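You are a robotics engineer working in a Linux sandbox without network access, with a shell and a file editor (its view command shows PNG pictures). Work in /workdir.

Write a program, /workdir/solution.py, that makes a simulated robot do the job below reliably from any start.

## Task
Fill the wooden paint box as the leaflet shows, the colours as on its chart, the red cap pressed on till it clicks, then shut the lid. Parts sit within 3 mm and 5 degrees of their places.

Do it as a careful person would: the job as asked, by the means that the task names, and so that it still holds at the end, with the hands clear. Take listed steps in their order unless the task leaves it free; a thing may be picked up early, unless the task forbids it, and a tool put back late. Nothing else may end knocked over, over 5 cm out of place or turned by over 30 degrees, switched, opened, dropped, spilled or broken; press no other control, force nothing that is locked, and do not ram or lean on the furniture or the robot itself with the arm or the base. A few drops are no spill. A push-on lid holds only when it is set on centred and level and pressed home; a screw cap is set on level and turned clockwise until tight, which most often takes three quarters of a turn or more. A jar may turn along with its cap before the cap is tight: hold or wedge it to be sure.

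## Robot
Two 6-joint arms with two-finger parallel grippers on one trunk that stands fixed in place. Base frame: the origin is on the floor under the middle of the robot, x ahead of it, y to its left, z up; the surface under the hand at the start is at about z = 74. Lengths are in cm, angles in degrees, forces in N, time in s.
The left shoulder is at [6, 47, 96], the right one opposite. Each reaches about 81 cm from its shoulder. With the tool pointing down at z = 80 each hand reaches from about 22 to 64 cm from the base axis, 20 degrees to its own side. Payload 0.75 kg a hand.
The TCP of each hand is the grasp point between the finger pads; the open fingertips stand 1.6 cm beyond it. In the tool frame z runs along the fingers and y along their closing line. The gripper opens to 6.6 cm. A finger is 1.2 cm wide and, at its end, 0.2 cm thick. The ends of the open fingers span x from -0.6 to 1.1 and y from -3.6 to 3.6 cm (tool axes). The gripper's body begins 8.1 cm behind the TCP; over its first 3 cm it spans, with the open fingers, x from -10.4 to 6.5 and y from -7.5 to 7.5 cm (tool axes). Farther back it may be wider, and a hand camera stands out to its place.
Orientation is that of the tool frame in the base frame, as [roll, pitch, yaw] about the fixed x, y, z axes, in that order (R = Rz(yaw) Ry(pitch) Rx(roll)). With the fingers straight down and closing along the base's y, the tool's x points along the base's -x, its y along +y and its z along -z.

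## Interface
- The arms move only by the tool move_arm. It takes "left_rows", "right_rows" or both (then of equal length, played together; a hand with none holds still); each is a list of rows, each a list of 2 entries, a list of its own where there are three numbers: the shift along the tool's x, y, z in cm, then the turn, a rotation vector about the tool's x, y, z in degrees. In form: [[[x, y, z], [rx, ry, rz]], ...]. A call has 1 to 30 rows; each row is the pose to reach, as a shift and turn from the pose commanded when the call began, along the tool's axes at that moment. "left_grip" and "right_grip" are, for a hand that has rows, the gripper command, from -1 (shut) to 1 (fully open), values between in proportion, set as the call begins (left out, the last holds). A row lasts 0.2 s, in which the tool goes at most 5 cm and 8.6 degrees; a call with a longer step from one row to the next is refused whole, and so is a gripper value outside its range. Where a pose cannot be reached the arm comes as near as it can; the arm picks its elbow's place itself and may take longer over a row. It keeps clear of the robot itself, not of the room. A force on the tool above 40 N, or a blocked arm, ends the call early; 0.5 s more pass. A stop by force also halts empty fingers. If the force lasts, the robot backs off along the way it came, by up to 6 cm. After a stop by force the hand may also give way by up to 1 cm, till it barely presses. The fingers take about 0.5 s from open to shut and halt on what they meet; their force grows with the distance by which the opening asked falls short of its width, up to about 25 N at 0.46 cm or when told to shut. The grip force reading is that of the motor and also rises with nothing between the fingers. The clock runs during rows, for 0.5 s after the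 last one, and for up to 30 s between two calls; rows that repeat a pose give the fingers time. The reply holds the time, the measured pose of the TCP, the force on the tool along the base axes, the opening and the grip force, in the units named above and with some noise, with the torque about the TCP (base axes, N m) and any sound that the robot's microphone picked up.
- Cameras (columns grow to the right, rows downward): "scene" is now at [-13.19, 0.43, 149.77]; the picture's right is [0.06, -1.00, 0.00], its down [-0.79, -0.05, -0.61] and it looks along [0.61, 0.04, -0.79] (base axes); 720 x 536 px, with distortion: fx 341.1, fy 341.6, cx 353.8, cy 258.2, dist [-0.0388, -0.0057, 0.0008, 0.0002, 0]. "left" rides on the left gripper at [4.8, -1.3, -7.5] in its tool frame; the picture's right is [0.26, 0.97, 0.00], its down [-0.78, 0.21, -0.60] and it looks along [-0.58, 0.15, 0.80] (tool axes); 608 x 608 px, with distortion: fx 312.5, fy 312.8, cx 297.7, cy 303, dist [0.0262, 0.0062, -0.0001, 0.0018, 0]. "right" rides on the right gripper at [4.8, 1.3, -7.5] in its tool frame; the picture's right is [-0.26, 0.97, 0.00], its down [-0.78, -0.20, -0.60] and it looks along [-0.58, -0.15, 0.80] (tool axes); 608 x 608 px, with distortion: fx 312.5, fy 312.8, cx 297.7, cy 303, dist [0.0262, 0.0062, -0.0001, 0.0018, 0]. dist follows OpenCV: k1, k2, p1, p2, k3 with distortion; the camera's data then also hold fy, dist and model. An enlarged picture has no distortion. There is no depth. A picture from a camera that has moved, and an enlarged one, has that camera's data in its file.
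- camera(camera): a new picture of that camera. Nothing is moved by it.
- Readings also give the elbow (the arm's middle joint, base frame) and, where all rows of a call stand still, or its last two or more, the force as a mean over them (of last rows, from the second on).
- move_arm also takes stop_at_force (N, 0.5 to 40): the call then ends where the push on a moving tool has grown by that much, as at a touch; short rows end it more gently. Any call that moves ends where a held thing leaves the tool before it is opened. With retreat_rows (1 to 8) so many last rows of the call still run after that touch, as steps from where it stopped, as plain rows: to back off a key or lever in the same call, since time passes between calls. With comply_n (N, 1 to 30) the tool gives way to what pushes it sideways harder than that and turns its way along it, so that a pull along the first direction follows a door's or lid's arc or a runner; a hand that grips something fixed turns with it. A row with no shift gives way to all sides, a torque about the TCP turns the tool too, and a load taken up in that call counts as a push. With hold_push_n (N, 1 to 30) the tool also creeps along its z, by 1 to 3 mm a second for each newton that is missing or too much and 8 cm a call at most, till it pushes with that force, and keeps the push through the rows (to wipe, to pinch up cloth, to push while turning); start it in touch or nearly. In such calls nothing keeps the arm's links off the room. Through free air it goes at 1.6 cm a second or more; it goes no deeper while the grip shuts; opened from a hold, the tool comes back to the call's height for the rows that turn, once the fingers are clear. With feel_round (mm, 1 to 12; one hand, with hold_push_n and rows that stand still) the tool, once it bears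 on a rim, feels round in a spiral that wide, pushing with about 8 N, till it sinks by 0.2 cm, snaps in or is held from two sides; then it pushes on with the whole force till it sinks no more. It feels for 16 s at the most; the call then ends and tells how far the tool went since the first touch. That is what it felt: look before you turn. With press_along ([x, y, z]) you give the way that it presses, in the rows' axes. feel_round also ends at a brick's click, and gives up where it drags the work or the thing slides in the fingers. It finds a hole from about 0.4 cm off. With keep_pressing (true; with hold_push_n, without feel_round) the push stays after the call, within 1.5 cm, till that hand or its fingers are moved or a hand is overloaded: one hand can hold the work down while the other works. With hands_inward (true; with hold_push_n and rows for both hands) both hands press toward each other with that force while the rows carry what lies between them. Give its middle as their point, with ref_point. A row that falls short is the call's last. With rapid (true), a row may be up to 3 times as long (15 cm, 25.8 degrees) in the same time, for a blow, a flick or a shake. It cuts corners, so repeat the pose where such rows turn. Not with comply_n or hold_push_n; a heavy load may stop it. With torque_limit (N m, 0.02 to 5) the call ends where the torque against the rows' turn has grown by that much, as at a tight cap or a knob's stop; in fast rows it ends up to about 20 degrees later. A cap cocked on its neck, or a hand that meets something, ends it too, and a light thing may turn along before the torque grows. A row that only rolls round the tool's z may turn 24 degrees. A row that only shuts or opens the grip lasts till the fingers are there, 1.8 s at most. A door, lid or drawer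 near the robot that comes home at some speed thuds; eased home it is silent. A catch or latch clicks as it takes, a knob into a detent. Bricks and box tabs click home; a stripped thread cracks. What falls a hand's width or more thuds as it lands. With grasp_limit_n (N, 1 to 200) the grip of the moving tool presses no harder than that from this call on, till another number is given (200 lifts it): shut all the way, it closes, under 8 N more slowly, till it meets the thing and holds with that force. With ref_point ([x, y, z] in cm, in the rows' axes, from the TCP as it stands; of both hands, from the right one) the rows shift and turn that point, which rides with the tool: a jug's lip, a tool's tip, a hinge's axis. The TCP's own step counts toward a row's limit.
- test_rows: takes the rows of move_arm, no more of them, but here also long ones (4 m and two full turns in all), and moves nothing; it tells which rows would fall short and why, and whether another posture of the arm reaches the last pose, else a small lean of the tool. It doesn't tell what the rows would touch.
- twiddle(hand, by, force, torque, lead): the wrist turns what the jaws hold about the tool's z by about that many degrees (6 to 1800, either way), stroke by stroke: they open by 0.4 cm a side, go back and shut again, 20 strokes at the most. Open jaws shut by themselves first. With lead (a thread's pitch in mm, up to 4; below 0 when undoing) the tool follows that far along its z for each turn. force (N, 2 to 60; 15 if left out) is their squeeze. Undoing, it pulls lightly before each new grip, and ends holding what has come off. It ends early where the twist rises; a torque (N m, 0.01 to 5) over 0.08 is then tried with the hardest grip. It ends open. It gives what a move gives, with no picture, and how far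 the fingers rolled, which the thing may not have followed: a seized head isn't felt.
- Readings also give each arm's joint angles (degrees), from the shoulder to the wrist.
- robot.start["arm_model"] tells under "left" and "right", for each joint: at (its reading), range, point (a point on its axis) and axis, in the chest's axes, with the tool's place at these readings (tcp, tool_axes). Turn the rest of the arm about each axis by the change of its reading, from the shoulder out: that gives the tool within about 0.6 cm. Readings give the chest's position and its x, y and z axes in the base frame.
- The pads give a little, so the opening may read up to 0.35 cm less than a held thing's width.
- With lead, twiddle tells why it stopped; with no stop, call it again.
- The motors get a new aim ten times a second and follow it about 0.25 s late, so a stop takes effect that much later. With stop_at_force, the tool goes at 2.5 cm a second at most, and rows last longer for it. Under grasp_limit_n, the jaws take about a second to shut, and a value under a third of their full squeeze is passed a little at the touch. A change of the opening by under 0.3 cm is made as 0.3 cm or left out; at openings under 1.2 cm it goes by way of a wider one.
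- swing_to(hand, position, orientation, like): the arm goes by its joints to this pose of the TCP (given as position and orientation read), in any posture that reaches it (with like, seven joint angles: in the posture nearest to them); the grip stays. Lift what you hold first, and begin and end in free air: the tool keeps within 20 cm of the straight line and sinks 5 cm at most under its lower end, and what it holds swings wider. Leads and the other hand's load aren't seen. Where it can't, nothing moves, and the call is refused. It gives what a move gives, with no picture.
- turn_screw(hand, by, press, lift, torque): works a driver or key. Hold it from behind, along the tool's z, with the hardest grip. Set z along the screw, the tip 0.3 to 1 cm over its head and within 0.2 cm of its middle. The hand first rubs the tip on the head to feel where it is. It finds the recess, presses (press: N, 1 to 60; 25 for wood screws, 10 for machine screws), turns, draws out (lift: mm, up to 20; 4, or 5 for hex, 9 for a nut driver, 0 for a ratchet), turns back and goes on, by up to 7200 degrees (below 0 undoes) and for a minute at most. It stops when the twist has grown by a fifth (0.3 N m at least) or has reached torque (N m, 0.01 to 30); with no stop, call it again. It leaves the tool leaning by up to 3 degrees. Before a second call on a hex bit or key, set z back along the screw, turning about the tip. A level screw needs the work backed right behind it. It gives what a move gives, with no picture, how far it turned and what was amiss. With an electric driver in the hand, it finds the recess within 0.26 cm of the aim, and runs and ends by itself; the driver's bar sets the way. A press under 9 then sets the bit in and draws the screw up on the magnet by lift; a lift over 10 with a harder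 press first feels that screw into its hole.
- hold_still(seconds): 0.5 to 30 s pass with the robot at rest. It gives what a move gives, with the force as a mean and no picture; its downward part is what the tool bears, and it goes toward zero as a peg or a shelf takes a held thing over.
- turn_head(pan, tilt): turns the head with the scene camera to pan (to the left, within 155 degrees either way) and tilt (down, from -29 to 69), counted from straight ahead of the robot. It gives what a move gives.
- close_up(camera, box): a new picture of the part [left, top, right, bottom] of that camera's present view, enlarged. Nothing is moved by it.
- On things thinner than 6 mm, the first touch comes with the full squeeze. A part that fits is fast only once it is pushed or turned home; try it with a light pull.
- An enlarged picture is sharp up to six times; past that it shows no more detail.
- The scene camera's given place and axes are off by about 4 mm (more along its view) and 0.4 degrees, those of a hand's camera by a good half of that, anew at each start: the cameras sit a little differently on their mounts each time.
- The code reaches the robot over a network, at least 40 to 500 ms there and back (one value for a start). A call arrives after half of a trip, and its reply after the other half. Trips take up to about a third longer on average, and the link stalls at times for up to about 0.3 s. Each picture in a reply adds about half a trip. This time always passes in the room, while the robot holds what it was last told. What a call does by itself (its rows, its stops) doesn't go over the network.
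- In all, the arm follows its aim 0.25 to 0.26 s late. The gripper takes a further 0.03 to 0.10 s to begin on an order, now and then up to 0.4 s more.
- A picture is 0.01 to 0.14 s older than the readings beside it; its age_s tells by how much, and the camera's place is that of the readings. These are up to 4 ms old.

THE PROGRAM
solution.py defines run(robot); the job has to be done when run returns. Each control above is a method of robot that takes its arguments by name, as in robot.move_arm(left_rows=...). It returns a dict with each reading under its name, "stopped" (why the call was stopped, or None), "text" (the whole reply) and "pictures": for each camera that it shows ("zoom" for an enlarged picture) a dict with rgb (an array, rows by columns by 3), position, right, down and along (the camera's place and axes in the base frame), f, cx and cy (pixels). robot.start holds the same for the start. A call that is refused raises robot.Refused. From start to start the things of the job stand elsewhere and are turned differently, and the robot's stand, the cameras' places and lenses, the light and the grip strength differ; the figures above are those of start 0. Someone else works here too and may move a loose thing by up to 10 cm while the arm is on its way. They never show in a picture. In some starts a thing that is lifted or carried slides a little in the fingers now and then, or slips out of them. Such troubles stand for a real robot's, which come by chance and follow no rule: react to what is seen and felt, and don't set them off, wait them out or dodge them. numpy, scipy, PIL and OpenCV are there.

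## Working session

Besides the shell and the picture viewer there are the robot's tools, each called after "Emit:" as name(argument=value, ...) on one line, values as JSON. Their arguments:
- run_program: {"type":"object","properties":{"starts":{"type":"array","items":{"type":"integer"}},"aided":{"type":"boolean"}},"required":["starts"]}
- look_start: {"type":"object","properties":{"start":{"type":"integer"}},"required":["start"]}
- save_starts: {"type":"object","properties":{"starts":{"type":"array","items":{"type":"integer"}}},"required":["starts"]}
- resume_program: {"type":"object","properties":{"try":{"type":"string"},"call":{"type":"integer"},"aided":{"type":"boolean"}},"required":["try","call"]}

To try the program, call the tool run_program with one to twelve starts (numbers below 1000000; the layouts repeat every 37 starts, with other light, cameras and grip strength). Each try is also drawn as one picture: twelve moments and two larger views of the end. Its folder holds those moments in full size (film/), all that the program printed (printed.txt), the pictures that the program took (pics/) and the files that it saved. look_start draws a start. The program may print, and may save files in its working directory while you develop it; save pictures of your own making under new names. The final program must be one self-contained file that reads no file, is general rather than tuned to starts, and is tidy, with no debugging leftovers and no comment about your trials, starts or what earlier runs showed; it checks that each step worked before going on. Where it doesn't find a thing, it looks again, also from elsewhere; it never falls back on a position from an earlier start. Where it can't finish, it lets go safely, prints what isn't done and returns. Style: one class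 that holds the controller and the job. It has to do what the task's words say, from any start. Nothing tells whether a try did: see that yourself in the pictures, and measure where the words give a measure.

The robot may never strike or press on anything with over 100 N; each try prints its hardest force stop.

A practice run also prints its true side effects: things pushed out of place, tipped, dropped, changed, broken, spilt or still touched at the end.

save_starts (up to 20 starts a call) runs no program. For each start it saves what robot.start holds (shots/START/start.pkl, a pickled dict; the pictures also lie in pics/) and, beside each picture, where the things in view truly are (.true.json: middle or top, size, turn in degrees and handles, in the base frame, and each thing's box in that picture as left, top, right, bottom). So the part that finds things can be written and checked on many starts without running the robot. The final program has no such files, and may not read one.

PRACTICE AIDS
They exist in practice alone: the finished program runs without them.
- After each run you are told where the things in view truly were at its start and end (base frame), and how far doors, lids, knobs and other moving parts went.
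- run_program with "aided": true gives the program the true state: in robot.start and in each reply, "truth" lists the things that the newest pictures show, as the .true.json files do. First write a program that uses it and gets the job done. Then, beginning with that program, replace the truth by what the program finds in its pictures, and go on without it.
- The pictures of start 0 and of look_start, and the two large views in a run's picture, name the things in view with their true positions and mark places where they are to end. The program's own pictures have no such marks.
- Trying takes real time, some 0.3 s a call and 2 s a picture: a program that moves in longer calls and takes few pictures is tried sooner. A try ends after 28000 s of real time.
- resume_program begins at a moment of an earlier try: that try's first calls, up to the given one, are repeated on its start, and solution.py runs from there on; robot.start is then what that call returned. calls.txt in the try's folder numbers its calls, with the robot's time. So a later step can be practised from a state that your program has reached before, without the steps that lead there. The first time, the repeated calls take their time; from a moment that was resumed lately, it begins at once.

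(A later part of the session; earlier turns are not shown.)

Emit:
run_program(starts=[185,186,187,188,189,191,199,200,207,208,215])

```text
start 185: the program ran to its end; ended at 1168 s after 730 calls; force stops 0; side effects: none; picture: runs/037_start185/film.png
truly, at the start (base frame, cm): wooden paint box middle [46.6, -0.9, 74.8], turned 51.0 degrees; yellow paint pan middle [32.1, 21.2, 75.2], turned -92.0 degrees; orange paint pan middle [51.0, 32.7, 75.2], turned 168.0 degrees; red paint pan middle [45.9, 21.2, 75.2], turned -88.0 degrees; pink paint pan middle [32.1, 27.0, 75.2], turned -93.0 degrees; purple paint pan middle [37.1, 39.0, 74.8], turned 2.0 degrees; blue paint pan middle [51.2, 39.4, 74.8], turned 0.0 degrees; teal paint pan middle [37.9, 31.7, 75.2], turned 64.0 degrees; green paint pan middle [39.0, 21.2, 75.2], turned -90.0 degrees; beige paint pan middle [52.8, 21.2, 75.2], turned -86.0 degrees; brown paint pan middle [27.7, 38.7, 74.8], turned -70.0 degrees; grey paint pan middle [43.8, 28.1, 75.2], turned -12.0 degrees; black paint pan middle [32.5, 31.5, 75.2], turned 4.0 degrees; mixing dish middle [50.9, -44.7, 74.8], turned -78.0 degrees; lifting pad middle [27.7, -38.9, 75.5], turned -62.0 degrees; water pot middle [46.6, -35.6, 75.8], turned -25.0 degrees
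truly, at the end (base frame, cm): wooden paint box middle [40.2, 2.8, 74.8], turned -89.0 degrees; yellow paint pan middle [44.5, 14.2, 75.7], turned 91.0 degrees; orange paint pan middle [44.5, 11.3, 75.7], turned 91.0 degrees; red paint pan middle [44.5, 8.4, 75.7], turned -89.0 degrees; pink paint pan middle [44.6, 5.5, 75.7], turned 91.0 degrees; purple paint pan middle [44.6, 2.6, 75.7], turned 91.0 degrees; blue paint pan middle [44.7, -0.3, 75.7], turned 91.0 degrees; teal paint pan middle [39.2, 14.1, 75.7], turned -89.0 degrees; green paint pan middle [39.2, 11.2, 75.7], turned 91.0 degrees; beige paint pan middle [39.3, 8.3, 75.7], turned -89.0 degrees; brown paint pan middle [39.3, 5.4, 75.7], turned 90.0 degrees; grey paint pan middle [39.3, 2.5, 75.7], turned 91.0 degrees; black paint pan middle [39.4, -0.4, 75.7], turned 91.0 degrees; mixing dish middle [44.8, -6.2, 75.7], turned -89.0 degrees; water pot cap middle [39.5, -4.2, 76.7], turned -30.0 degrees; blue sieve middle [53.5, -57.7, 75.5], turned -120.0 degrees
Trying again: the red has moved.
Trying again: the red has moved.
The paint box is filled and shut.

start 186: the program ran to its end; ended at 1142 s after 746 calls; force stops 0; side effects: none; picture: runs/037_start186/film.png
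truly, at the start (base frame, cm): wooden paint box middle [48.2, -6.7, 74.8], turned -151.0 degrees; yellow paint pan middle [36.7, 15.4, 75.2], turned -94.0 degrees; orange paint pan middle [63.5, 31.7, 74.8], turned -154.0 degrees; red paint pan middle [50.5, 14.8, 75.2], turned -90.0 degrees; pink paint pan middle [36.9, 21.2, 75.2], turned -96.0 degrees; purple paint pan middle [50.9, 20.0, 75.2], turned 5.0 degrees; blue paint pan middle [57.9, 26.1, 75.2], turned -89.0 degrees; teal paint pan middle [43.8, 20.9, 75.2], turned -90.0 degrees; green paint pan middle [43.6, 15.1, 75.2], turned -92.0 degrees; beige paint pan middle [57.3, 14.5, 75.2], turned -88.0 degrees; brown paint pan middle [49.3, 34.2, 74.8], turned -66.0 degrees; grey paint pan middle [42.6, 25.9, 75.2], turned 138.0 degrees; black paint pan middle [37.2, 27.0, 75.2], turned -97.0 degrees; mixing dish middle [44.4, -32.9, 75.6], turned -60.0 degrees; lifting pad middle [48.5, -44.9, 75.5], turned 39.0 degrees; water pot middle [34.4, -39.1, 75.8], turned 156.0 degrees
truly, at the end (base frame, cm): wooden paint box middle [39.7, -4.1, 74.8], turned -98.0 degrees; yellow paint pan middle [45.7, 6.5, 75.7], turned 82.0 degrees; orange paint pan middle [45.3, 3.6, 75.7], turned 82.0 degrees; red paint pan middle [44.9, 0.7, 75.7], turned -98.0 degrees; pink paint pan middle [44.4, -2.2, 75.7], turned 82.0 degrees; purple paint pan middle [44.0, -5.0, 75.7], turned -98.0 degrees; blue paint pan middle [43.6, -7.9, 75.7], turned -98.0 degrees; teal paint pan middle [40.5, 7.2, 75.7], turned -98.0 degrees; green paint pan middle [40.0, 4.3, 75.7], turned -98.0 degrees; beige paint pan middle [39.7, 1.5, 75.7], turned -98.0 degrees; brown paint pan middle [39.3, -1.4, 75.7], turned -98.0 degrees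; grey paint pan middle [38.8, -4.2, 75.7], turned -98.0 degrees; black paint pan middle [38.4, -7.1, 75.7], turned 82.0 degrees; blue sieve middle [58.5, -62.7, 75.5], turned -120.0 degrees; sundries board middle [47.8, -34.0, 74.8], turned -90.0 degrees; red sieve middle [58.5, -73.5, 75.5], turned -69.0 degrees
The paint box is filled and shut.

start 187: the program ran to its end; ended at 1527 s after 818 calls; force stops 0; side effects: none; picture: runs/037_start187/film.png
truly, at the start (base frame, cm): wooden paint box middle [42.6, -1.0, 74.8], turned -114.0 degrees; yellow paint pan middle [37.2, 21.2, 75.2], turned -92.0 degrees; orange paint pan middle [57.8, 27.0, 75.2], turned -90.0 degrees; red paint pan middle [51.0, 21.2, 75.2], turned -88.0 degrees; pink paint pan middle [39.0, 27.9, 75.2], turned -163.0 degrees; purple paint pan middle [51.1, 39.1, 74.8], turned -81.0 degrees; blue paint pan middle [57.8, 32.8, 75.2], turned -86.0 degrees; teal paint pan middle [44.0, 27.0, 75.2], turned -88.0 degrees; green paint pan middle [44.1, 21.2, 75.2], turned -90.0 degrees; beige paint pan middle [57.9, 21.2, 75.2], turned -86.0 degrees; brown paint pan middle [37.4, 39.4, 74.8], turned -61.0 degrees; grey paint pan middle [51.0, 30.4, 75.2], turned 59.0 degrees; black paint pan middle [44.3, 39.2, 74.8], turned -71.0 degrees; mixing dish middle [31.7, -39.5, 75.3], turned 94.0 degrees; lifting pad middle [36.6, -27.7, 75.7], turned 31.0 degrees; water pot middle [49.6, -40.0, 75.5], turned -122.0 degrees
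truly, at the end (base frame, cm): wooden paint box middle [39.2, 0.5, 74.8], turned -98.0 degrees; yellow paint pan middle [45.1, 11.0, 75.7], turned 82.0 degrees; orange paint pan middle [44.7, 8.2, 75.7], turned 82.0 degrees; red paint pan middle [44.3, 5.3, 75.7], turned 82.0 degrees; pink paint pan middle [44.0, 2.4, 75.7], turned -98.0 degrees; purple paint pan middle [43.6, -0.5, 75.7], turned -98.0 degrees; blue paint pan middle [43.2, -3.3, 75.7], turned -98.0 degrees; teal paint pan middle [39.9, 11.8, 75.7], turned -98.0 degrees; green paint pan middle [39.5, 9.0, 75.7], turned -98.0 degrees; beige paint pan middle [39.2, 6.1, 75.7], turned 82.0 degrees; brown paint pan middle [38.7, 3.2, 75.7], turned 81.0 degrees; grey paint pan middle [38.3, 0.3, 75.7], turned -98.0 degrees; black paint pan middle [37.9, -2.6, 75.7], turned 81.0 degrees; mixing dish middle [42.3, -9.2, 75.7], turned 82.0 degrees; blue sieve middle [58.5, -57.7, 75.5], turned -120.0 degrees; red sieve middle [58.5, -68.5, 75.5], turned -69.0 degrees
Trying again: the pot is not where it was.
Trying again: the vial does not go into its place.
The paint box is filled and shut.

start 188: the program ran to its end; ended at 1088 s after 723 calls; force stops 0; side effects: none; picture: runs/037_start188/film.png
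truly, at the start (base frame, cm): wooden paint box middle [49.5, 9.4, 74.8], turned -18.0 degrees; yellow paint pan middle [37.1, 31.2, 75.2], turned -92.0 degrees; orange paint pan middle [60.1, 35.9, 75.2], turned 177.0 degrees; red paint pan middle [50.9, 31.2, 75.2], turned -88.0 degrees; pink paint pan middle [34.6, 48.9, 74.8], turned 102.0 degrees; purple paint pan middle [41.8, 36.8, 75.2], turned -106.0 degrees; blue paint pan middle [62.9, 49.2, 74.8], turned 58.0 degrees; teal paint pan middle [48.7, 36.6, 75.2], turned 130.0 degrees; green paint pan middle [44.0, 31.2, 75.2], turned -90.0 degrees; beige paint pan middle [57.8, 31.2, 75.2], turned -86.0 degrees; brown paint pan middle [43.7, 45.2, 75.2], turned 91.0 degrees; grey paint pan middle [49.6, 49.5, 74.8], turned 14.0 degrees; black paint pan middle [37.1, 42.8, 75.2], turned -94.0 degrees; mixing dish middle [38.9, -19.4, 75.6], turned 65.0 degrees; lifting pad middle [51.4, -25.5, 75.7], turned -91.0 degrees; water pot middle [46.9, -18.0, 75.8], turned 159.0 degrees
truly, at the end (base frame, cm): wooden paint box middle [39.2, 9.1, 74.8], turned -96.0 degrees; yellow paint pan middle [44.8, 19.8, 75.7], turned 84.0 degrees; orange paint pan middle [44.5, 16.9, 75.7], turned -96.0 degrees; red paint pan middle [44.1, 14.1, 75.7], turned -96.0 degrees; pink paint pan middle [43.8, 11.2, 75.7], turned -96.0 degrees; purple paint pan middle [43.5, 8.3, 75.7], turned 83.0 degrees; blue paint pan middle [43.2, 5.4, 75.7], turned -96.0 degrees; teal paint pan middle [39.5, 20.4, 75.7], turned 84.0 degrees; green paint pan middle [39.2, 17.5, 75.7], turned -96.0 degrees; beige paint pan middle [38.9, 14.7, 75.7], turned -96.0 degrees; brown paint pan middle [38.6, 11.7, 75.7], turned -96.0 degrees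; grey paint pan middle [38.3, 8.9, 75.7], turned 84.0 degrees; black paint pan middle [37.9, 6.0, 75.7], turned 84.0 degrees; mixing dish middle [42.6, -0.4, 75.7], turned 84.0 degrees; drying tray middle [47.5, 37.0, 74.4], turned -90.0 degrees; red sieve middle [58.5, -58.5, 75.5], turned -69.0 degrees
The paint box is filled and shut.

start 189: the program ran to its end; ended at 1108 s after 708 calls; force stops 0; side effects: none; picture: runs/037_start189/film.png
truly, at the start (base frame, cm): wooden paint box middle [41.9, -1.2, 74.8], turned -143.0 degrees; yellow paint pan middle [32.1, 21.2, 75.2], turned -92.0 degrees; orange paint pan middle [52.8, 27.0, 75.2], turned -90.0 degrees; red paint pan middle [45.9, 21.2, 75.2], turned -88.0 degrees; pink paint pan middle [32.1, 27.0, 75.2], turned -93.0 degrees; purple paint pan middle [56.4, 39.5, 74.8], turned 165.0 degrees; blue paint pan middle [41.5, 32.7, 75.2], turned 177.0 degrees; teal paint pan middle [52.6, 33.3, 75.2], turned -25.0 degrees; green paint pan middle [39.0, 21.2, 75.2], turned -90.0 degrees; beige paint pan middle [52.8, 21.2, 75.2], turned -86.0 degrees; brown paint pan middle [45.9, 34.2, 75.2], turned -24.0 degrees; grey paint pan middle [45.9, 27.0, 75.2], turned -83.0 degrees; black paint pan middle [58.8, 24.8, 74.8], turned 174.0 degrees; mixing dish middle [35.6, -32.3, 75.6], turned 61.0 degrees; lifting pad middle [48.2, -39.9, 75.4], turned -177.0 degrees; water pot middle [39.4, -24.7, 75.8], turned -180.0 degrees
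truly, at the end (base frame, cm): wooden paint box middle [39.0, 3.4, 74.8], turned -95.0 degrees; yellow paint pan middle [44.3, 14.3, 75.7], turned 85.0 degrees; orange paint pan middle [44.0, 11.3, 75.7], turned 85.0 degrees; red paint pan middle [43.8, 8.4, 75.7], turned -95.0 degrees; pink paint pan middle [43.5, 5.6, 75.7], turned 85.0 degrees; purple paint pan middle [43.3, 2.7, 75.7], turned 85.0 degrees; blue paint pan middle [43.1, -0.2, 75.7], turned -95.0 degrees; teal paint pan middle [39.0, 14.7, 75.7], turned 85.0 degrees; green paint pan middle [38.8, 11.8, 75.7], turned 85.0 degrees; beige paint pan middle [38.6, 9.0, 75.7], turned -95.0 degrees; brown paint pan middle [38.3, 6.0, 75.7], turned 85.0 degrees; grey paint pan middle [38.0, 3.1, 75.7], turned -95.0 degrees; black paint pan middle [37.8, 0.2, 75.7], turned 85.0 degrees; mixing dish middle [42.6, -6.1, 75.7], turned 85.0 degrees; blue sieve middle [53.5, -57.7, 75.5], turned -120.0 degrees; red sieve middle [53.5, -68.5, 75.5], turned -69.0 degrees
Trying again: the lid is not where it was.
The paint box is filled and shut.

start 191: the program ran to its end; ended at 1305 s after 735 calls; force stops 0; side effects: none; picture: runs/037_start191/film.png
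truly, at the start (base frame, cm): wooden paint box middle [42.1, 3.2, 74.8], turned -6.0 degrees; yellow paint pan middle [35.2, 24.2, 75.2], turned -90.0 degrees; orange paint pan middle [55.6, 30.7, 75.2], turned -88.0 degrees; red paint pan middle [48.9, 24.7, 75.2], turned -86.0 degrees; pink paint pan middle [35.0, 30.0, 75.2], turned -91.0 degrees; purple paint pan middle [48.5, 36.3, 75.2], turned -93.0 degrees; blue paint pan middle [55.4, 36.5, 75.2], turned -84.0 degrees; teal paint pan middle [41.8, 30.2, 75.2], turned -86.0 degrees; green paint pan middle [42.0, 24.4, 75.2], turned -88.0 degrees; beige paint pan middle [55.8, 24.9, 75.2], turned -84.0 degrees; brown paint pan middle [41.6, 36.0, 75.2], turned -87.0 degrees; grey paint pan middle [33.5, 35.6, 75.2], turned -36.0 degrees; black paint pan middle [54.2, 44.5, 74.8], turned 20.0 degrees; mixing dish middle [32.8, -21.0, 75.6], turned 46.0 degrees; lifting pad middle [42.6, -20.8, 75.7], turned 69.0 degrees; water pot middle [40.5, -35.1, 75.4], turned -159.0 degrees
truly, at the end (base frame, cm): wooden paint box middle [38.9, 2.0, 74.8], turned -91.0 degrees; yellow paint pan middle [43.4, 13.2, 75.7], turned 89.0 degrees; orange paint pan middle [43.3, 10.3, 75.7], turned 89.0 degrees; red paint pan middle [43.3, 7.4, 75.7], turned -91.0 degrees; pink paint pan middle [43.3, 4.5, 75.7], turned 89.0 degrees; purple paint pan middle [43.2, 1.6, 75.7], turned -91.0 degrees; blue paint pan middle [43.2, -1.3, 75.7], turned -91.0 degrees; teal paint pan middle [38.1, 13.3, 75.7], turned 89.0 degrees; green paint pan middle [38.0, 10.3, 75.7], turned -91.0 degrees; beige paint pan middle [38.1, 7.5, 75.7], turned -91.0 degrees; brown paint pan middle [38.0, 4.5, 75.7], turned 89.0 degrees; grey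 paint pan middle [38.0, 1.7, 75.7], turned 89.0 degrees; black paint pan middle [37.9, -1.2, 75.7], turned -91.0 degrees; mixing dish middle [43.2, -7.2, 75.7], turned 89.0 degrees; blue sieve middle [53.5, -52.7, 75.5], turned -120.0 degrees; red sieve middle [53.5, -63.5, 75.5], turned -69.0 degrees
Trying again: the lid is not where it was.
The paint box is filled and shut.

start 199: the program ran to its end; ended at 1325 s after 769 calls; force stops 0; side effects: none; picture: runs/037_start199/film.png
truly, at the start (base frame, cm): wooden paint box middle [50.9, 3.3, 74.8], turned 58.0 degrees; yellow paint pan middle [29.2, 25.9, 75.2], turned -91.0 degrees; orange paint pan middle [57.7, 43.6, 74.8], turned -179.0 degrees; red paint pan middle [43.0, 26.0, 75.2], turned -87.0 degrees; pink paint pan middle [32.6, 30.7, 75.2], turned 35.0 degrees; purple paint pan middle [43.0, 37.6, 75.2], turned -95.0 degrees; blue paint pan middle [45.3, 31.8, 75.2], turned -16.0 degrees; teal paint pan middle [38.8, 43.9, 74.8], turned 84.0 degrees; green paint pan middle [36.1, 26.0, 75.2], turned -89.0 degrees; beige paint pan middle [49.9, 26.1, 75.2], turned -85.0 degrees; brown paint pan middle [36.1, 37.6, 75.2], turned -89.0 degrees; grey paint pan middle [40.0, 31.8, 75.2], turned -158.0 degrees; black paint pan middle [29.1, 36.6, 75.2], turned -119.0 degrees; mixing dish middle [38.6, -22.1, 75.6], turned 0.0 degrees; lifting pad middle [51.8, -35.4, 75.4], turned 55.0 degrees; water pot middle [44.9, -38.0, 75.0], turned 136.0 degrees
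truly, at the end (base frame, cm): wooden paint box middle [39.2, 1.8, 74.8], turned -94.0 degrees; yellow paint pan middle [44.4, 12.7, 75.7], turned 86.0 degrees; orange paint pan middle [44.2, 9.8, 75.7], turned -94.0 degrees; red paint pan middle [44.0, 6.9, 75.7], turned 86.0 degrees; pink paint pan middle [43.8, 4.0, 75.7], turned 86.0 degrees; purple paint pan middle [43.6, 1.1, 75.7], turned 86.0 degrees; blue paint pan middle [43.3, -1.7, 75.7], turned 86.0 degrees; teal paint pan middle [39.2, 13.2, 75.7], turned -94.0 degrees; green paint pan middle [38.9, 10.3, 75.7], turned 86.0 degrees; beige paint pan middle [38.8, 7.4, 75.7], turned -94.0 degrees; brown paint pan middle [38.5, 4.4, 75.7], turned 85.0 degrees; grey paint pan middle [38.3, 1.6, 75.7], turned -95.0 degrees; black paint pan middle [38.1, -1.3, 75.7], turned -94.0 degrees; mixing dish middle [42.9, -7.6, 75.7], turned 86.0 degrees; water pot cap middle [37.8, -5.2, 76.7], turned 176.0 degrees; red sieve middle [53.5, -63.5, 75.5], turned -69.0 degrees
Trying again: the green is not where it was.
The paint box is filled and shut.

start 200: the program ran to its end; ended at 1138 s after 747 calls; force stops 0; side effects: none; picture: runs/037_start200/film.png
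truly, at the start (base frame, cm): wooden paint box middle [50.1, -6.2, 74.8], turned 168.0 degrees; yellow paint pan middle [29.5, 14.3, 75.2], turned -91.0 degrees; orange paint pan middle [50.1, 20.4, 75.2], turned -89.0 degrees; red paint pan middle [43.3, 14.5, 75.2], turned -87.0 degrees; pink paint pan middle [29.4, 20.1, 75.2], turned -92.0 degrees; purple paint pan middle [39.7, 26.1, 75.2], turned -36.0 degrees; blue paint pan middle [50.1, 34.1, 74.8], turned -108.0 degrees; teal paint pan middle [36.3, 20.2, 75.2], turned -87.0 degrees; green paint pan middle [36.4, 14.4, 75.2], turned -89.0 degrees; beige paint pan middle [50.2, 14.6, 75.2], turned -85.0 degrees; brown paint pan middle [34.2, 25.6, 75.2], turned 6.0 degrees; grey paint pan middle [43.2, 20.3, 75.2], turned -83.0 degrees; black paint pan middle [50.8, 25.5, 75.2], turned -159.0 degrees; mixing dish middle [34.8, -49.1, 74.8], turned -83.0 degrees; lifting pad middle [45.2, -34.1, 75.7], turned 12.0 degrees; water pot middle [30.0, -31.8, 75.5], turned 99.0 degrees
truly, at the end (base frame, cm): wooden paint box middle [38.9, -3.9, 74.8], turned -96.0 degrees; yellow paint pan middle [44.5, 6.9, 75.7], turned 84.0 degrees; orange paint pan middle [44.2, 3.9, 75.7], turned -96.0 degrees; red paint pan middle [43.9, 1.1, 75.7], turned 84.0 degrees; pink paint pan middle [43.6, -1.8, 75.7], turned 84.0 degrees; purple paint pan middle [43.3, -4.7, 75.7], turned 84.0 degrees; blue paint pan middle [43.0, -7.6, 75.7], turned 85.0 degrees; teal paint pan middle [39.2, 7.4, 75.7], turned 84.0 degrees; green paint pan middle [38.9, 4.6, 75.7], turned 84.0 degrees; beige paint pan middle [38.7, 1.7, 75.7], turned -96.0 degrees; brown paint pan middle [38.4, -1.3, 75.7], turned 83.0 degrees; grey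 paint pan middle [38.0, -4.2, 75.7], turned 84.0 degrees; black paint pan middle [37.7, -7.0, 75.7], turned 84.0 degrees; mixing dish middle [42.3, -13.4, 75.7], turned 84.0 degrees; water pot cap middle [37.4, -10.8, 76.7], turned 9.0 degrees; blue sieve middle [53.5, -62.7, 75.5], turned -120.0 degrees
Trying again: the red has moved.
Trying again: the red has moved.
The paint box is filled and shut.

start 207: the program ran to its end; ended at 1249 s after 771 calls; force stops 0; side effects: none; picture: runs/037_start207/film.png
truly, at the start (base frame, cm): wooden paint box middle [55.8, -4.9, 74.8], turned 107.0 degrees; yellow paint pan middle [35.2, 16.2, 75.2], turned -92.0 degrees; orange paint pan middle [49.1, 34.4, 74.8], turned -175.0 degrees; red paint pan middle [49.0, 16.2, 75.2], turned -88.0 degrees; pink paint pan middle [56.4, 26.5, 75.2], turned -10.0 degrees; purple paint pan middle [63.4, 27.0, 74.8], turned 14.0 degrees; blue paint pan middle [51.5, 29.3, 75.2], turned 107.0 degrees; teal paint pan middle [36.8, 23.1, 75.2], turned 83.0 degrees; green paint pan middle [42.1, 16.2, 75.2], turned -90.0 degrees; beige paint pan middle [55.9, 16.2, 75.2], turned -86.0 degrees; brown paint pan middle [45.4, 26.9, 75.2], turned -151.0 degrees; grey paint pan middle [56.9, 34.4, 74.8], turned -56.0 degrees; black paint pan middle [35.2, 27.8, 75.2], turned -94.0 degrees; mixing dish middle [47.8, -47.7, 74.8], turned 175.0 degrees; lifting pad middle [32.0, -37.6, 75.4], turned -180.0 degrees; water pot middle [54.6, -41.8, 75.8], turned 164.0 degrees
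truly, at the end (base frame, cm): wooden paint box middle [37.7, -2.2, 74.8], turned -96.0 degrees; yellow paint pan middle [43.2, 8.6, 75.7], turned 84.0 degrees; orange paint pan middle [42.9, 5.7, 75.7], turned -96.0 degrees; red paint pan middle [42.6, 2.8, 75.7], turned -96.0 degrees; pink paint pan middle [42.3, -0.1, 75.7], turned -96.0 degrees; purple paint pan middle [42.0, -3.0, 75.7], turned -96.0 degrees; blue paint pan middle [41.7, -5.8, 75.7], turned 85.0 degrees; teal paint pan middle [38.0, 9.1, 75.7], turned -96.0 degrees; green paint pan middle [37.7, 6.3, 75.7], turned -96.0 degrees; beige paint pan middle [37.4, 3.4, 75.7], turned -96.0 degrees; brown paint pan middle [37.1, 0.5, 75.7], turned -96.0 degrees; grey paint pan middle [36.8, -2.4, 75.7], turned -96.0 degrees; black paint pan middle [36.5, -5.3, 75.7], turned 84.0 degrees; mixing dish middle [41.2, -11.7, 75.7], turned -96.0 degrees; water pot cap middle [36.1, -9.1, 76.7], turned -53.0 degrees; sundries board middle [47.3, -34.0, 74.8], turned -90.0 degrees
The paint box is filled and shut.

start 208: the program ran to its end; ended at 3864 s after 1425 calls; force stops 0; side effects: none; picture: runs/037_start208/film.png
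truly, at the start (base frame, cm): wooden paint box middle [49.1, -6.3, 74.8], turned -73.0 degrees; yellow paint pan middle [32.2, 16.2, 75.2], turned -92.0 degrees; orange paint pan middle [45.8, 22.1, 75.2], turned 159.0 degrees; red paint pan middle [46.0, 16.2, 75.2], turned -88.0 degrees; pink paint pan middle [32.2, 22.0, 75.2], turned -93.0 degrees; purple paint pan middle [46.0, 27.8, 75.2], turned -95.0 degrees; blue paint pan middle [44.6, 34.5, 74.8], turned -70.0 degrees; teal paint pan middle [30.7, 34.1, 74.8], turned -3.0 degrees; green paint pan middle [39.1, 16.2, 75.2], turned -90.0 degrees; beige paint pan middle [52.9, 16.2, 75.2], turned -86.0 degrees; brown paint pan middle [52.8, 28.8, 75.2], turned -12.0 degrees; grey paint pan middle [38.8, 26.5, 75.2], turned 134.0 degrees; black paint pan middle [26.2, 29.1, 74.8], turned -7.0 degrees; mixing dish middle [43.5, -40.5, 75.6], turned 101.0 degrees; lifting pad middle [25.7, -31.0, 75.3], turned -171.0 degrees; water pot middle [35.1, -44.9, 75.5], turned -146.0 degrees
truly, at the end (base frame, cm): wooden paint box middle [38.9, 0.5, 74.8], turned -95.0 degrees; yellow paint pan middle [44.4, 11.4, 75.7], turned -95.0 degrees; orange paint pan middle [44.1, 8.5, 75.7], turned 85.0 degrees; red paint pan middle [43.8, 5.6, 75.7], turned -96.0 degrees; pink paint pan middle [43.5, 2.8, 75.7], turned 85.0 degrees; purple paint pan middle [43.3, -0.1, 75.7], turned -95.0 degrees; blue paint pan middle [43.0, -3.0, 75.7], turned 85.0 degrees; teal paint pan middle [39.1, 11.9, 75.7], turned 85.0 degrees; green paint pan middle [38.8, 9.0, 75.7], turned 84.0 degrees; beige paint pan middle [52.8, 19.5, 75.2], turned -84.0 degrees; brown paint pan middle [52.4, 32.1, 75.2], turned -10.0 degrees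; grey paint pan middle [38.0, 0.3, 75.7], turned -95.0 degrees; black paint pan middle [37.8, -2.6, 75.7], turned 85.0 degrees; mixing dish middle [42.5, -8.9, 75.7], turned -95.0 degrees; lifting pad middle [37.0, -10.5, 75.8], turned 85.0 degrees; travel brush middle [53.6, -34.0, 75.8], turned 180.0 degrees
Trying again: the yellow is not where it was.
Trying again: the orange is not where it was.
Trying again: the red is not where it was.
Trying again: the pink is not where it was.
Trying again: the beige is not where it was.
Trying again: the beige is not where it was.
Trying again: the beige is not where it was.
Trying again: the beige is not where it was.
Trying again: the beige is not where it was.
Trying again: no hold was found for the beige.
Left for now: the beige is not to be seen.
Left for now: the brown is not to be seen.
Trying again: the pad has moved.
Left for now: the brush is not to be seen.
Left for now: the beige is not to be seen.
Left for now: the brown is not to be seen.
Left for now: the brush is not to be seen.
Not done: putting in the beige, putting in the brown, putting in the brush, shutting the lid.

start 215: the program ran to its end; ended at 1082 s after 695 calls; force stops 0; side effects: none; picture: runs/037_start215/film.png
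truly, at the start (base frame, cm): wooden paint box middle [56.7, 5.9, 74.8], turned 0.0 degrees; yellow paint pan middle [37.5, 29.2, 75.2], turned -91.0 degrees; orange paint pan middle [37.4, 40.3, 75.2], turned 50.0 degrees; red paint pan middle [51.3, 29.5, 75.2], turned -87.0 degrees; pink paint pan middle [37.4, 35.0, 75.2], turned -92.0 degrees; purple paint pan middle [57.0, 40.8, 75.2], turned -156.0 degrees; blue paint pan middle [49.4, 49.0, 74.8], turned -86.0 degrees; teal paint pan middle [44.3, 35.1, 75.2], turned -87.0 degrees; green paint pan middle [44.4, 29.3, 75.2], turned -89.0 degrees; beige paint pan middle [58.2, 29.6, 75.2], turned -85.0 degrees; brown paint pan middle [44.2, 40.9, 75.2], turned -88.0 degrees; grey paint pan middle [51.2, 35.3, 75.2], turned -82.0 degrees; black paint pan middle [43.7, 49.3, 74.8], turned -21.0 degrees; mixing dish middle [44.2, -17.3, 75.6], turned 84.0 degrees; lifting pad middle [39.5, -25.8, 75.7], turned 129.0 degrees; water pot middle [32.6, -13.9, 75.8], turned 112.0 degrees
truly, at the end (base frame, cm): wooden paint box middle [40.4, 7.1, 74.8], turned -95.0 degrees; yellow paint pan middle [45.8, 17.9, 75.7], turned 85.0 degrees; orange paint pan middle [45.6, 15.0, 75.7], turned -95.0 degrees; red paint pan middle [45.3, 12.1, 75.7], turned -95.0 degrees; pink paint pan middle [45.0, 9.3, 75.7], turned 84.0 degrees; purple paint pan middle [44.8, 6.4, 75.7], turned 84.0 degrees; blue paint pan middle [44.5, 3.5, 75.7], turned 84.0 degrees; teal paint pan middle [40.6, 18.4, 75.7], turned -95.0 degrees; green paint pan middle [40.3, 15.5, 75.7], turned 85.0 degrees; beige paint pan middle [40.1, 12.6, 75.7], turned -94.0 degrees; brown paint pan middle [39.8, 9.7, 75.7], turned -95.0 degrees; grey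 paint pan middle [39.5, 6.8, 75.7], turned -95.0 degrees; black paint pan middle [39.3, 3.9, 75.7], turned 85.0 degrees; mixing dish middle [44.0, -2.4, 75.7], turned -95.0 degrees; water pot cap middle [38.9, 0.2, 76.7], turned -19.0 degrees; red sieve middle [58.5, -58.5, 75.5], turned -69.0 degrees
The paint box is filled and shut.
```

```bash
cd /workdir; grep -E "PLAN|ERR|sight|merit|survey|got|room" runs/037_start208/log.txt | cut -c1-175 | head -90
```

```text
  11.0 #6 room box [49.24 -7.01 75.7 ] [  0.    0.  -73.6] {'front': np.float64(15.0), 'right': np.float64(-24.673635720553186), 'left': np.float64(14.659697612780427)}
 175.3 #85 merit yellow 0.67 [32.2  15.58 75.33] tilt 0 | 0.30 [45.89 21.41 75.29] tilt 0 | 0.03 [46.03 27.09 75.3 ] tilt 0 |
 175.3 #85 merit orange 0.51 [45.89 21.41 75.29] tilt 0 | 0.23 [46.   15.53 75.32] tilt 0 | 0.15 [32.2  15.58 75.33] tilt 0 |
 175.3 #85 merit red 0.55 [46.   15.53 75.32] tilt 0 | 0.14 [45.89 21.41 75.29] tilt 0 | 0.03 [32.2  15.58 75.33] tilt 0 |
 175.3 #85 merit pink 0.53 [32.23 21.36 75.33] tilt 0 | 0.19 [ 43.36 -39.37  75.4 ] tilt 4 | 0.16 [38.89 25.82 75.32] tilt 0 |
 175.3 #85 merit purple 0.44 [46.03 27.09 75.3 ] tilt 0 | 0.21 [38.89 25.82 75.32] tilt 0 | 0.20 [32.23 21.36 75.33] tilt 0 |
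 175.3 #85 merit blue 0.56 [44.34 33.6  75.31] tilt 0 | 0.24 [46.03 27.09 75.3 ] tilt 0 | 0.04 [45.89 21.41 75.29] tilt 0 |
 175.3 #85 merit teal 0.41 [30.58 33.32 75.23] tilt 0 | 0.14 [38.89 25.82 75.32] tilt 0 | 0.05 [26.11 28.41 75.27] tilt 0 |
 175.3 #85 merit green 0.63 [39.12 15.56 75.31] tilt 0 | 0.04 [45.89 21.41 75.29] tilt 0 | 0.03 [32.2  15.58 75.33] tilt 0 |
 175.3 #85 merit beige 0.29 [32.23 21.36 75.33] tilt 0 | 0.21 [ 43.36 -39.37  75.4 ] tilt 4 | 0.16 [47.19 -4.28 75.34] tilt 0 |
 175.3 #85 merit brown 0.33 [45.89 21.41 75.29] tilt 0 | 0.19 [46.   15.53 75.32] tilt 0 | 0.05 [32.23 21.36 75.33] tilt 0 |
 175.3 #85 merit grey 0.60 [38.89 25.82 75.32] tilt 0 | 0.48 [ 43.36 -39.37  75.4 ] tilt 4 | 0.39 [32.23 21.36 75.33] tilt 0 |
 175.3 #85 merit black 0.45 [26.11 28.41 75.27] tilt 0 | 0.38 [38.89 25.82 75.32] tilt 0 | 0.24 [ 43.36 -39.37  75.4 ] tilt 4 |
 175.3 #85 merit brush -0.22 [ 38.7  -24.03  75.06] tilt 0 | -0.26 [ 35.8  -24.03  75.02] tilt 0 | -0.27 [ 42.78 -24.05  75.02] tilt 0 |
 175.3 #85 merit pad 0.42 [ 25.69 -31.65  75.37] tilt 22 | 0.30 [49.67  2.09 75.66] tilt 6 | -0.02 [44.35 41.46 75.44] tilt 3 |
 175.3 #85 merit pot 0.27 [38.21 25.4  75.51] tilt 0 | 0.27 [26.   27.68 75.49] tilt 0 | 0.13 [43.84 15.33 75.54] tilt 0 |
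 175.3 #85 merit yellow 0.67 [32.2  15.58 75.33] tilt 0 | 0.60 [32.28 15.61 75.21] tilt 2 | 0.58 [32.39 15.65 75.04] tilt 2 |
 175.3 #85 merit orange 0.51 [45.89 21.41 75.29] tilt 0 | 0.51 [46.03 21.45 75.14] tilt 1 | 0.48 [46.11 21.5  75.03] tilt 3 |
 175.3 #85 merit red 0.55 [46.   15.53 75.32] tilt 0 | 0.49 [46.17 15.58 75.11] tilt 0 | 0.42 [38.92 25.84 75.3 ] tilt 178 |
 175.3 #85 merit pink 0.63 [32.47 21.47 75.01] tilt 2 | 0.62 [32.43 21.45 75.07] tilt 2 | 0.58 [32.36 21.41 75.23] tilt 3 |
 175.3 #85 merit purple 0.45 [46.16 27.16 75.18] tilt 1 | 0.44 [46.03 27.09 75.3 ] tilt 0 | 0.44 [46.34 27.23 74.95] tilt 1 |
 175.3 #85 merit blue 0.56 [44.34 33.6  75.31] tilt 0 | 0.46 [44.26 33.56 75.38] tilt 2 | 0.45 [44.54 33.71 75.06] tilt 2 |
 175.3 #85 merit teal 0.44 [30.75 33.39 75.13] tilt 15 | 0.42 [38.92 25.84 75.3 ] tilt 178 | 0.41 [30.58 33.32 75.23] tilt 0 |
 175.3 #85 merit green 0.63 [39.12 15.56 75.31] tilt 0 | 0.62 [39.29 15.61 75.09] tilt 0 | 0.59 [39.16 15.57 75.28] tilt 2 |
 175.3 #85 merit beige 0.42 [38.92 25.84 75.3 ] tilt 178 | 0.39 [32.47 21.47 75.01] tilt 2 | 0.37 [32.43 21.45 75.07] tilt 2 |
 175.3 #85 merit brown 0.42 [38.92 25.84 75.3 ] tilt 178 | 0.33 [45.89 21.41 75.29] tilt 0 | 0.32 [46.03 21.45 75.14] tilt 1 |
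 175.3 #85 merit grey 0.60 [39.13 25.95 74.98] tilt 0 | 0.60 [38.89 25.82 75.32] tilt 0 | 0.56 [38.99 25.87 75.19] tilt 0 |
 175.3 #85 merit black 0.45 [26.11 28.41 75.27] tilt 0 | 0.42 [38.92 25.84 75.3 ] tilt 178 | 0.41 [26.3  28.54 74.92] tilt 4 |
 175.3 #85 merit brush -0.22 [ 38.7  -24.03  75.06] tilt 0 | -0.26 [ 35.8  -24.03  75.02] tilt 0 | -0.27 [ 42.78 -24.05  75.02] tilt 0 |
 175.3 #85 merit pad 0.66 [ 25.53 -31.93  75.73] tilt 39 | 0.63 [ 25.74 -31.75  75.25] tilt 22 | 0.57 [ 25.63 -31.58  75.46] tilt 30 |
 175.3 #85 merit pot 0.58 [ 35.04 -45.6   75.6 ] tilt 25 | 0.45 [ 48.87 -59.86  75.72] tilt 30 | 0.23 [38.66  3.92 76.  ] tilt 90 |
 175.3 #85 survey missing ['purple', 'teal', 'beige', 'brown', 'brush']
 242.1 #107 got box [39.64 -0.51 75.7 ] [ -0.   -0.  -95.8] [39.5  -0.44 75.7 ] [ -0.  -0. -95.]
 242.1 #115 merit yellow 0.57 [32.21 18.11 75.31] tilt 0 | 0.31 [45.65 24.38 75.27] tilt 0 | 0.02 [30.26 35.57 75.28] tilt 0 |
 242.1 #115 merit orange 0.52 [45.65 24.38 75.27] tilt 0 | 0.22 [45.94 18.52 75.31] tilt 0 | 0.04 [32.21 18.11 75.31] tilt 0 |
 242.1 #115 merit red 0.57 [45.94 18.52 75.31] tilt 0 | 0.15 [45.65 24.38 75.27] tilt 0 | 0.02 [30.26 35.57 75.28] tilt 0 |
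 242.1 #115 merit pink 0.56 [32.01 23.86 75.34] tilt 0 | 0.17 [38.54 28.51 75.31] tilt 0 | 0.04 [45.65 24.38 75.27] tilt 0 |
 242.1 #115 merit purple 0.42 [45.61 30.06 75.31] tilt 0 | 0.23 [32.01 23.86 75.34] tilt 0 | 0.22 [38.54 28.51 75.31] tilt 0 |
 242.1 #115 merit blue 0.38 [44.22 35.2  75.36] tilt 0 | 0.22 [45.61 30.06 75.31] tilt 0 | 0.04 [45.65 24.38 75.27] tilt 0 |
 242.1 #115 merit teal 0.50 [30.26 35.57 75.28] tilt 0 | 0.14 [38.54 28.51 75.31] tilt 0 | 0.04 [45.65 24.38 75.27] tilt 0 |
 242.1 #115 merit green 0.61 [39.12 18.33 75.29] tilt 0 | 0.04 [45.65 24.38 75.27] tilt 0 | 0.02 [30.26 35.57 75.28] tilt 0 |
 242.1 #115 merit beige 0.32 [32.01 23.86 75.34] tilt 0 | 0.16 [38.54 28.51 75.31] tilt 0 | 0.15 [45.65 24.38 75.27] tilt 0 |
 242.1 #115 merit brown 0.33 [45.65 24.38 75.27] tilt 0 | 0.17 [45.94 18.52 75.31] tilt 0 | 0.09 [32.01 23.86 75.34] tilt 0 |
 242.1 #115 merit grey 0.61 [38.54 28.51 75.31] tilt 0 | 0.41 [32.01 23.86 75.34] tilt 0 | 0.29 [25.92 28.46 75.23] tilt 0 |
 242.1 #115 merit black 0.41 [25.92 28.46 75.23] tilt 0 | 0.40 [38.54 28.51 75.31] tilt 0 | 0.24 [32.01 23.86 75.34] tilt 0 |
 242.1 #115 merit brush -0.25 [ 38.38 -24.03  75.04] tilt 0 | -0.26 [ 42.91 -24.04  75.05] tilt 0 | -0.26 [ 36.21 -24.02  75.03] tilt 0 |
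 242.1 #115 merit pad 0.43 [ 25.71 -31.67  75.36] tilt 22 | 0.06 [43.03  4.56 75.45] tilt 0 | 0.01 [42.84  1.66 75.49] tilt 0 |
 242.1 #115 merit pot 0.31 [37.87 28.07 75.51] tilt 0 | -0.07 [30.09 18.   75.55] tilt 0 | -0.45 [43.95 18.22 75.55] tilt 0 |
 242.1 #115 merit purple 0.44 [45.89 30.19 75.01] tilt 2 | 0.44 [38.59 28.55 75.27] tilt 178 | 0.32 [45.73 30.08 75.2 ] tilt 3 |
 242.1 #115 merit teal 0.50 [30.26 35.57 75.28] tilt 0 | 0.45 [30.47 35.73 75.19] tilt 27 | 0.44 [38.59 28.55 75.27] tilt 178 |
 242.1 #115 merit beige 0.44 [38.59 28.55 75.27] tilt 178 | 0.37 [32.2  23.97 75.08] tilt 2 | 0.33 [32.17 23.95 75.11] tilt 2 |
 242.1 #115 merit brown 0.44 [38.59 28.55 75.27] tilt 178 | 0.33 [45.65 24.38 75.27] tilt 0 | 0.32 [45.78 24.41 75.13] tilt 1 |
 242.1 #115 merit brush -0.25 [ 38.38 -24.03  75.04] tilt 0 | -0.26 [ 42.91 -24.04  75.05] tilt 0 | -0.26 [ 36.21 -24.02  75.03] tilt 0 |
 242.1 #115 survey missing ['purple', 'beige', 'brown', 'brush']
 242.1 #115 PLAN yellow left az 90 lean -7 cost 0.6 stage None
 279.1 #118 sight yellow [-0.23  0.37  1.34] [ 9.7 -3.9  3. ] met 0.39 n 145 disc 0.60 tilt 10
 279.1 #118 ERR yellow the yellow is not where it was
 284.3 #121 merit yellow 0.52 [32.23 18.12 75.32] tilt 0 | 0.33 [45.59 24.37 75.36] tilt 0 | 0.02 [39.11 18.33 75.35] tilt 0 |
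 284.3 #121 merit orange 0.55 [45.59 24.37 75.36] tilt 0 | 0.21 [45.85 18.5  75.46] tilt 0 | 0.02 [39.11 18.33 75.35] tilt 0 |
 284.3 #121 merit red 0.57 [45.85 18.5  75.46] tilt 0 | 0.18 [45.59 24.37 75.36] tilt 0 | 0.02 [39.11 18.33 75.35] tilt 0 |
 284.3 #121 merit pink 0.59 [32.   23.88 75.35] tilt 0 | 0.10 [38.52 28.52 75.34] tilt 0 | 0.07 [45.59 24.37 75.36] tilt 0 |
 284.3 #121 merit blue 0.07 [45.59 24.37 75.36] tilt 0 | 0.02 [39.11 18.33 75.35] tilt 0 | -0.01 [25.9  28.46 75.27] tilt 0 |
 284.3 #121 merit teal 0.07 [45.59 24.37 75.36] tilt 0 | 0.07 [38.52 28.52 75.34] tilt 0 | 0.02 [25.9  28.46 75.27] tilt 0 |
 284.3 #121 merit green 0.67 [39.11 18.33 75.35] tilt 0 | 0.07 [45.59 24.37 75.36] tilt 0 | -0.01 [25.9  28.46 75.27] tilt 0 |
 284.3 #121 merit grey 0.54 [38.52 28.52 75.34] tilt 0 | 0.45 [32.   23.88 75.35] tilt 0 | 0.28 [25.9  28.46 75.27] tilt 0 |
 284.3 #121 merit black 0.44 [25.9  28.46 75.27] tilt 0 | 0.32 [38.52 28.52 75.34] tilt 0 | 0.27 [32.   23.88 75.35] tilt 0 |
 293.8 #124 merit orange 0.35 [32.27 18.17 75.13] tilt 2 | 0.08 [39.23 18.4  75.08] tilt 2 | -0.48 [38.57 15.54 75.43] tilt 5 |
 293.8 #124 merit red 0.08 [39.23 18.4  75.08] tilt 2 | -0.02 [32.27 18.17 75.13] tilt 2 | -0.48 [38.57 15.54 75.43] tilt 5 |
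 293.8 #124 merit pink 0.08 [39.23 18.4  75.08] tilt 2 | -0.02 [32.27 18.17 75.13] tilt 2 | -0.22 [34.28 11.59 75.35] tilt 0 |
 293.8 #124 merit blue 0.08 [39.23 18.4  75.08] tilt 2 | -0.02 [32.27 18.17 75.13] tilt 2 | -0.48 [38.57 15.54 75.43] tilt 5 |
 293.8 #124 merit teal 0.08 [39.23 18.4  75.08] tilt 2 | -0.02 [32.27 18.17 75.13] tilt 2 | -0.48 [38.57 15.54 75.43] tilt 5 |
 293.8 #124 merit grey 0.08 [39.23 18.4  75.08] tilt 2 | 0.05 [29.09 20.95 75.36] tilt 13 | 0.05 [38.57 15.54 75.43] tilt 5 |
 293.8 #124 merit black 0.42 [29.09 20.95 75.36] tilt 13 | 0.41 [29.21 17.89 75.38] tilt 0 | 0.34 [32.06 15.38 75.35] tilt 6 |
 293.8 #124 PLAN yellow left az 270 lean 15 cost 3.9 stage None
 299.8 #127 sight yellow [0.11 0.02 0.06] [-0.6 -1.4  0.2] met 0.84 n 346 disc 0.09 
 299.8 #128 sight pink [ 0.69 -0.4   1.35] [-6.4 20.   3.6] met 0.31 n 115 disc 0.34 tilt 23
 303.9 #131 sight yellow [ 0.   -0.02  0.03] [-0.2 -0.1 -0. ] met 0.82 n 340 disc 0.11 
 329.6 #151 PLAN orange left az 180 lean -0 cost 1.5 stage None
 333.9 #154 sight orange [-1.1  -0.08 -0.25] [-0.2 -0.1  3.5] met 0.16 n 61 disc 0.60 
 333.9 #154 ERR orange the orange is not where it was
 339.2 #157 merit orange 0.55 [45.66 24.4  75.25] tilt 0 | 0.24 [45.96 18.54 75.31] tilt 0 | 0.18 [52.45 31.28 75.29] tilt 0 |
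 339.2 #157 merit red 0.59 [45.96 18.54 75.31] tilt 0 | 0.18 [45.66 24.4  75.25] tilt 0 | 0.11 [52.45 31.28 75.29] tilt 0 |
 339.2 #157 merit pink 0.56 [32.05 23.91 75.24] tilt 0 | 0.39 [52.78 18.7  75.35] tilt 0 | 0.35 [52.45 31.28 75.29] tilt 0 |
 339.2 #157 merit blue 0.22 [45.59 30.06 75.32] tilt 0 | 0.11 [52.45 31.28 75.29] tilt 0 | 0.07 [45.66 24.4  75.25] tilt 0 |
 339.2 #157 merit teal 0.11 [52.45 31.28 75.29] tilt 0 | 0.10 [38.51 28.52 75.31] tilt 0 | 0.07 [45.66 24.4  75.25] tilt 0 |
 339.2 #157 merit green 0.68 [39.12 18.34 75.29] tilt 0 | 0.11 [52.45 31.28 75.29] tilt 0 | 0.07 [45.66 24.4  75.25] tilt 0 |
 339.2 #157 merit grey 0.57 [38.51 28.52 75.31] tilt 0 | 0.53 [52.78 18.7  75.35] tilt 0 | 0.41 [32.05 23.91 75.24] tilt 0 |
 339.2 #157 merit black 0.38 [52.78 18.7  75.35] tilt 0 | 0.35 [38.51 28.52 75.31] tilt 0 | 0.32 [52.45 31.28 75.29] tilt 0 |
 347.8 #160 merit red 0.61 [45.97 18.53 75.22] tilt 0 | 0.33 [45.64 24.39 75.3 ] tilt 0 | -0.63 [52.8  18.63 75.53] tilt 9 |
 347.8 #160 merit pink 0.01 [45.97 18.53 75.22] tilt 0 | -0.00 [52.8  18.63 75.53] tilt 9 | -0.06 [45.64 24.39 75.3 ] tilt 0 |
```

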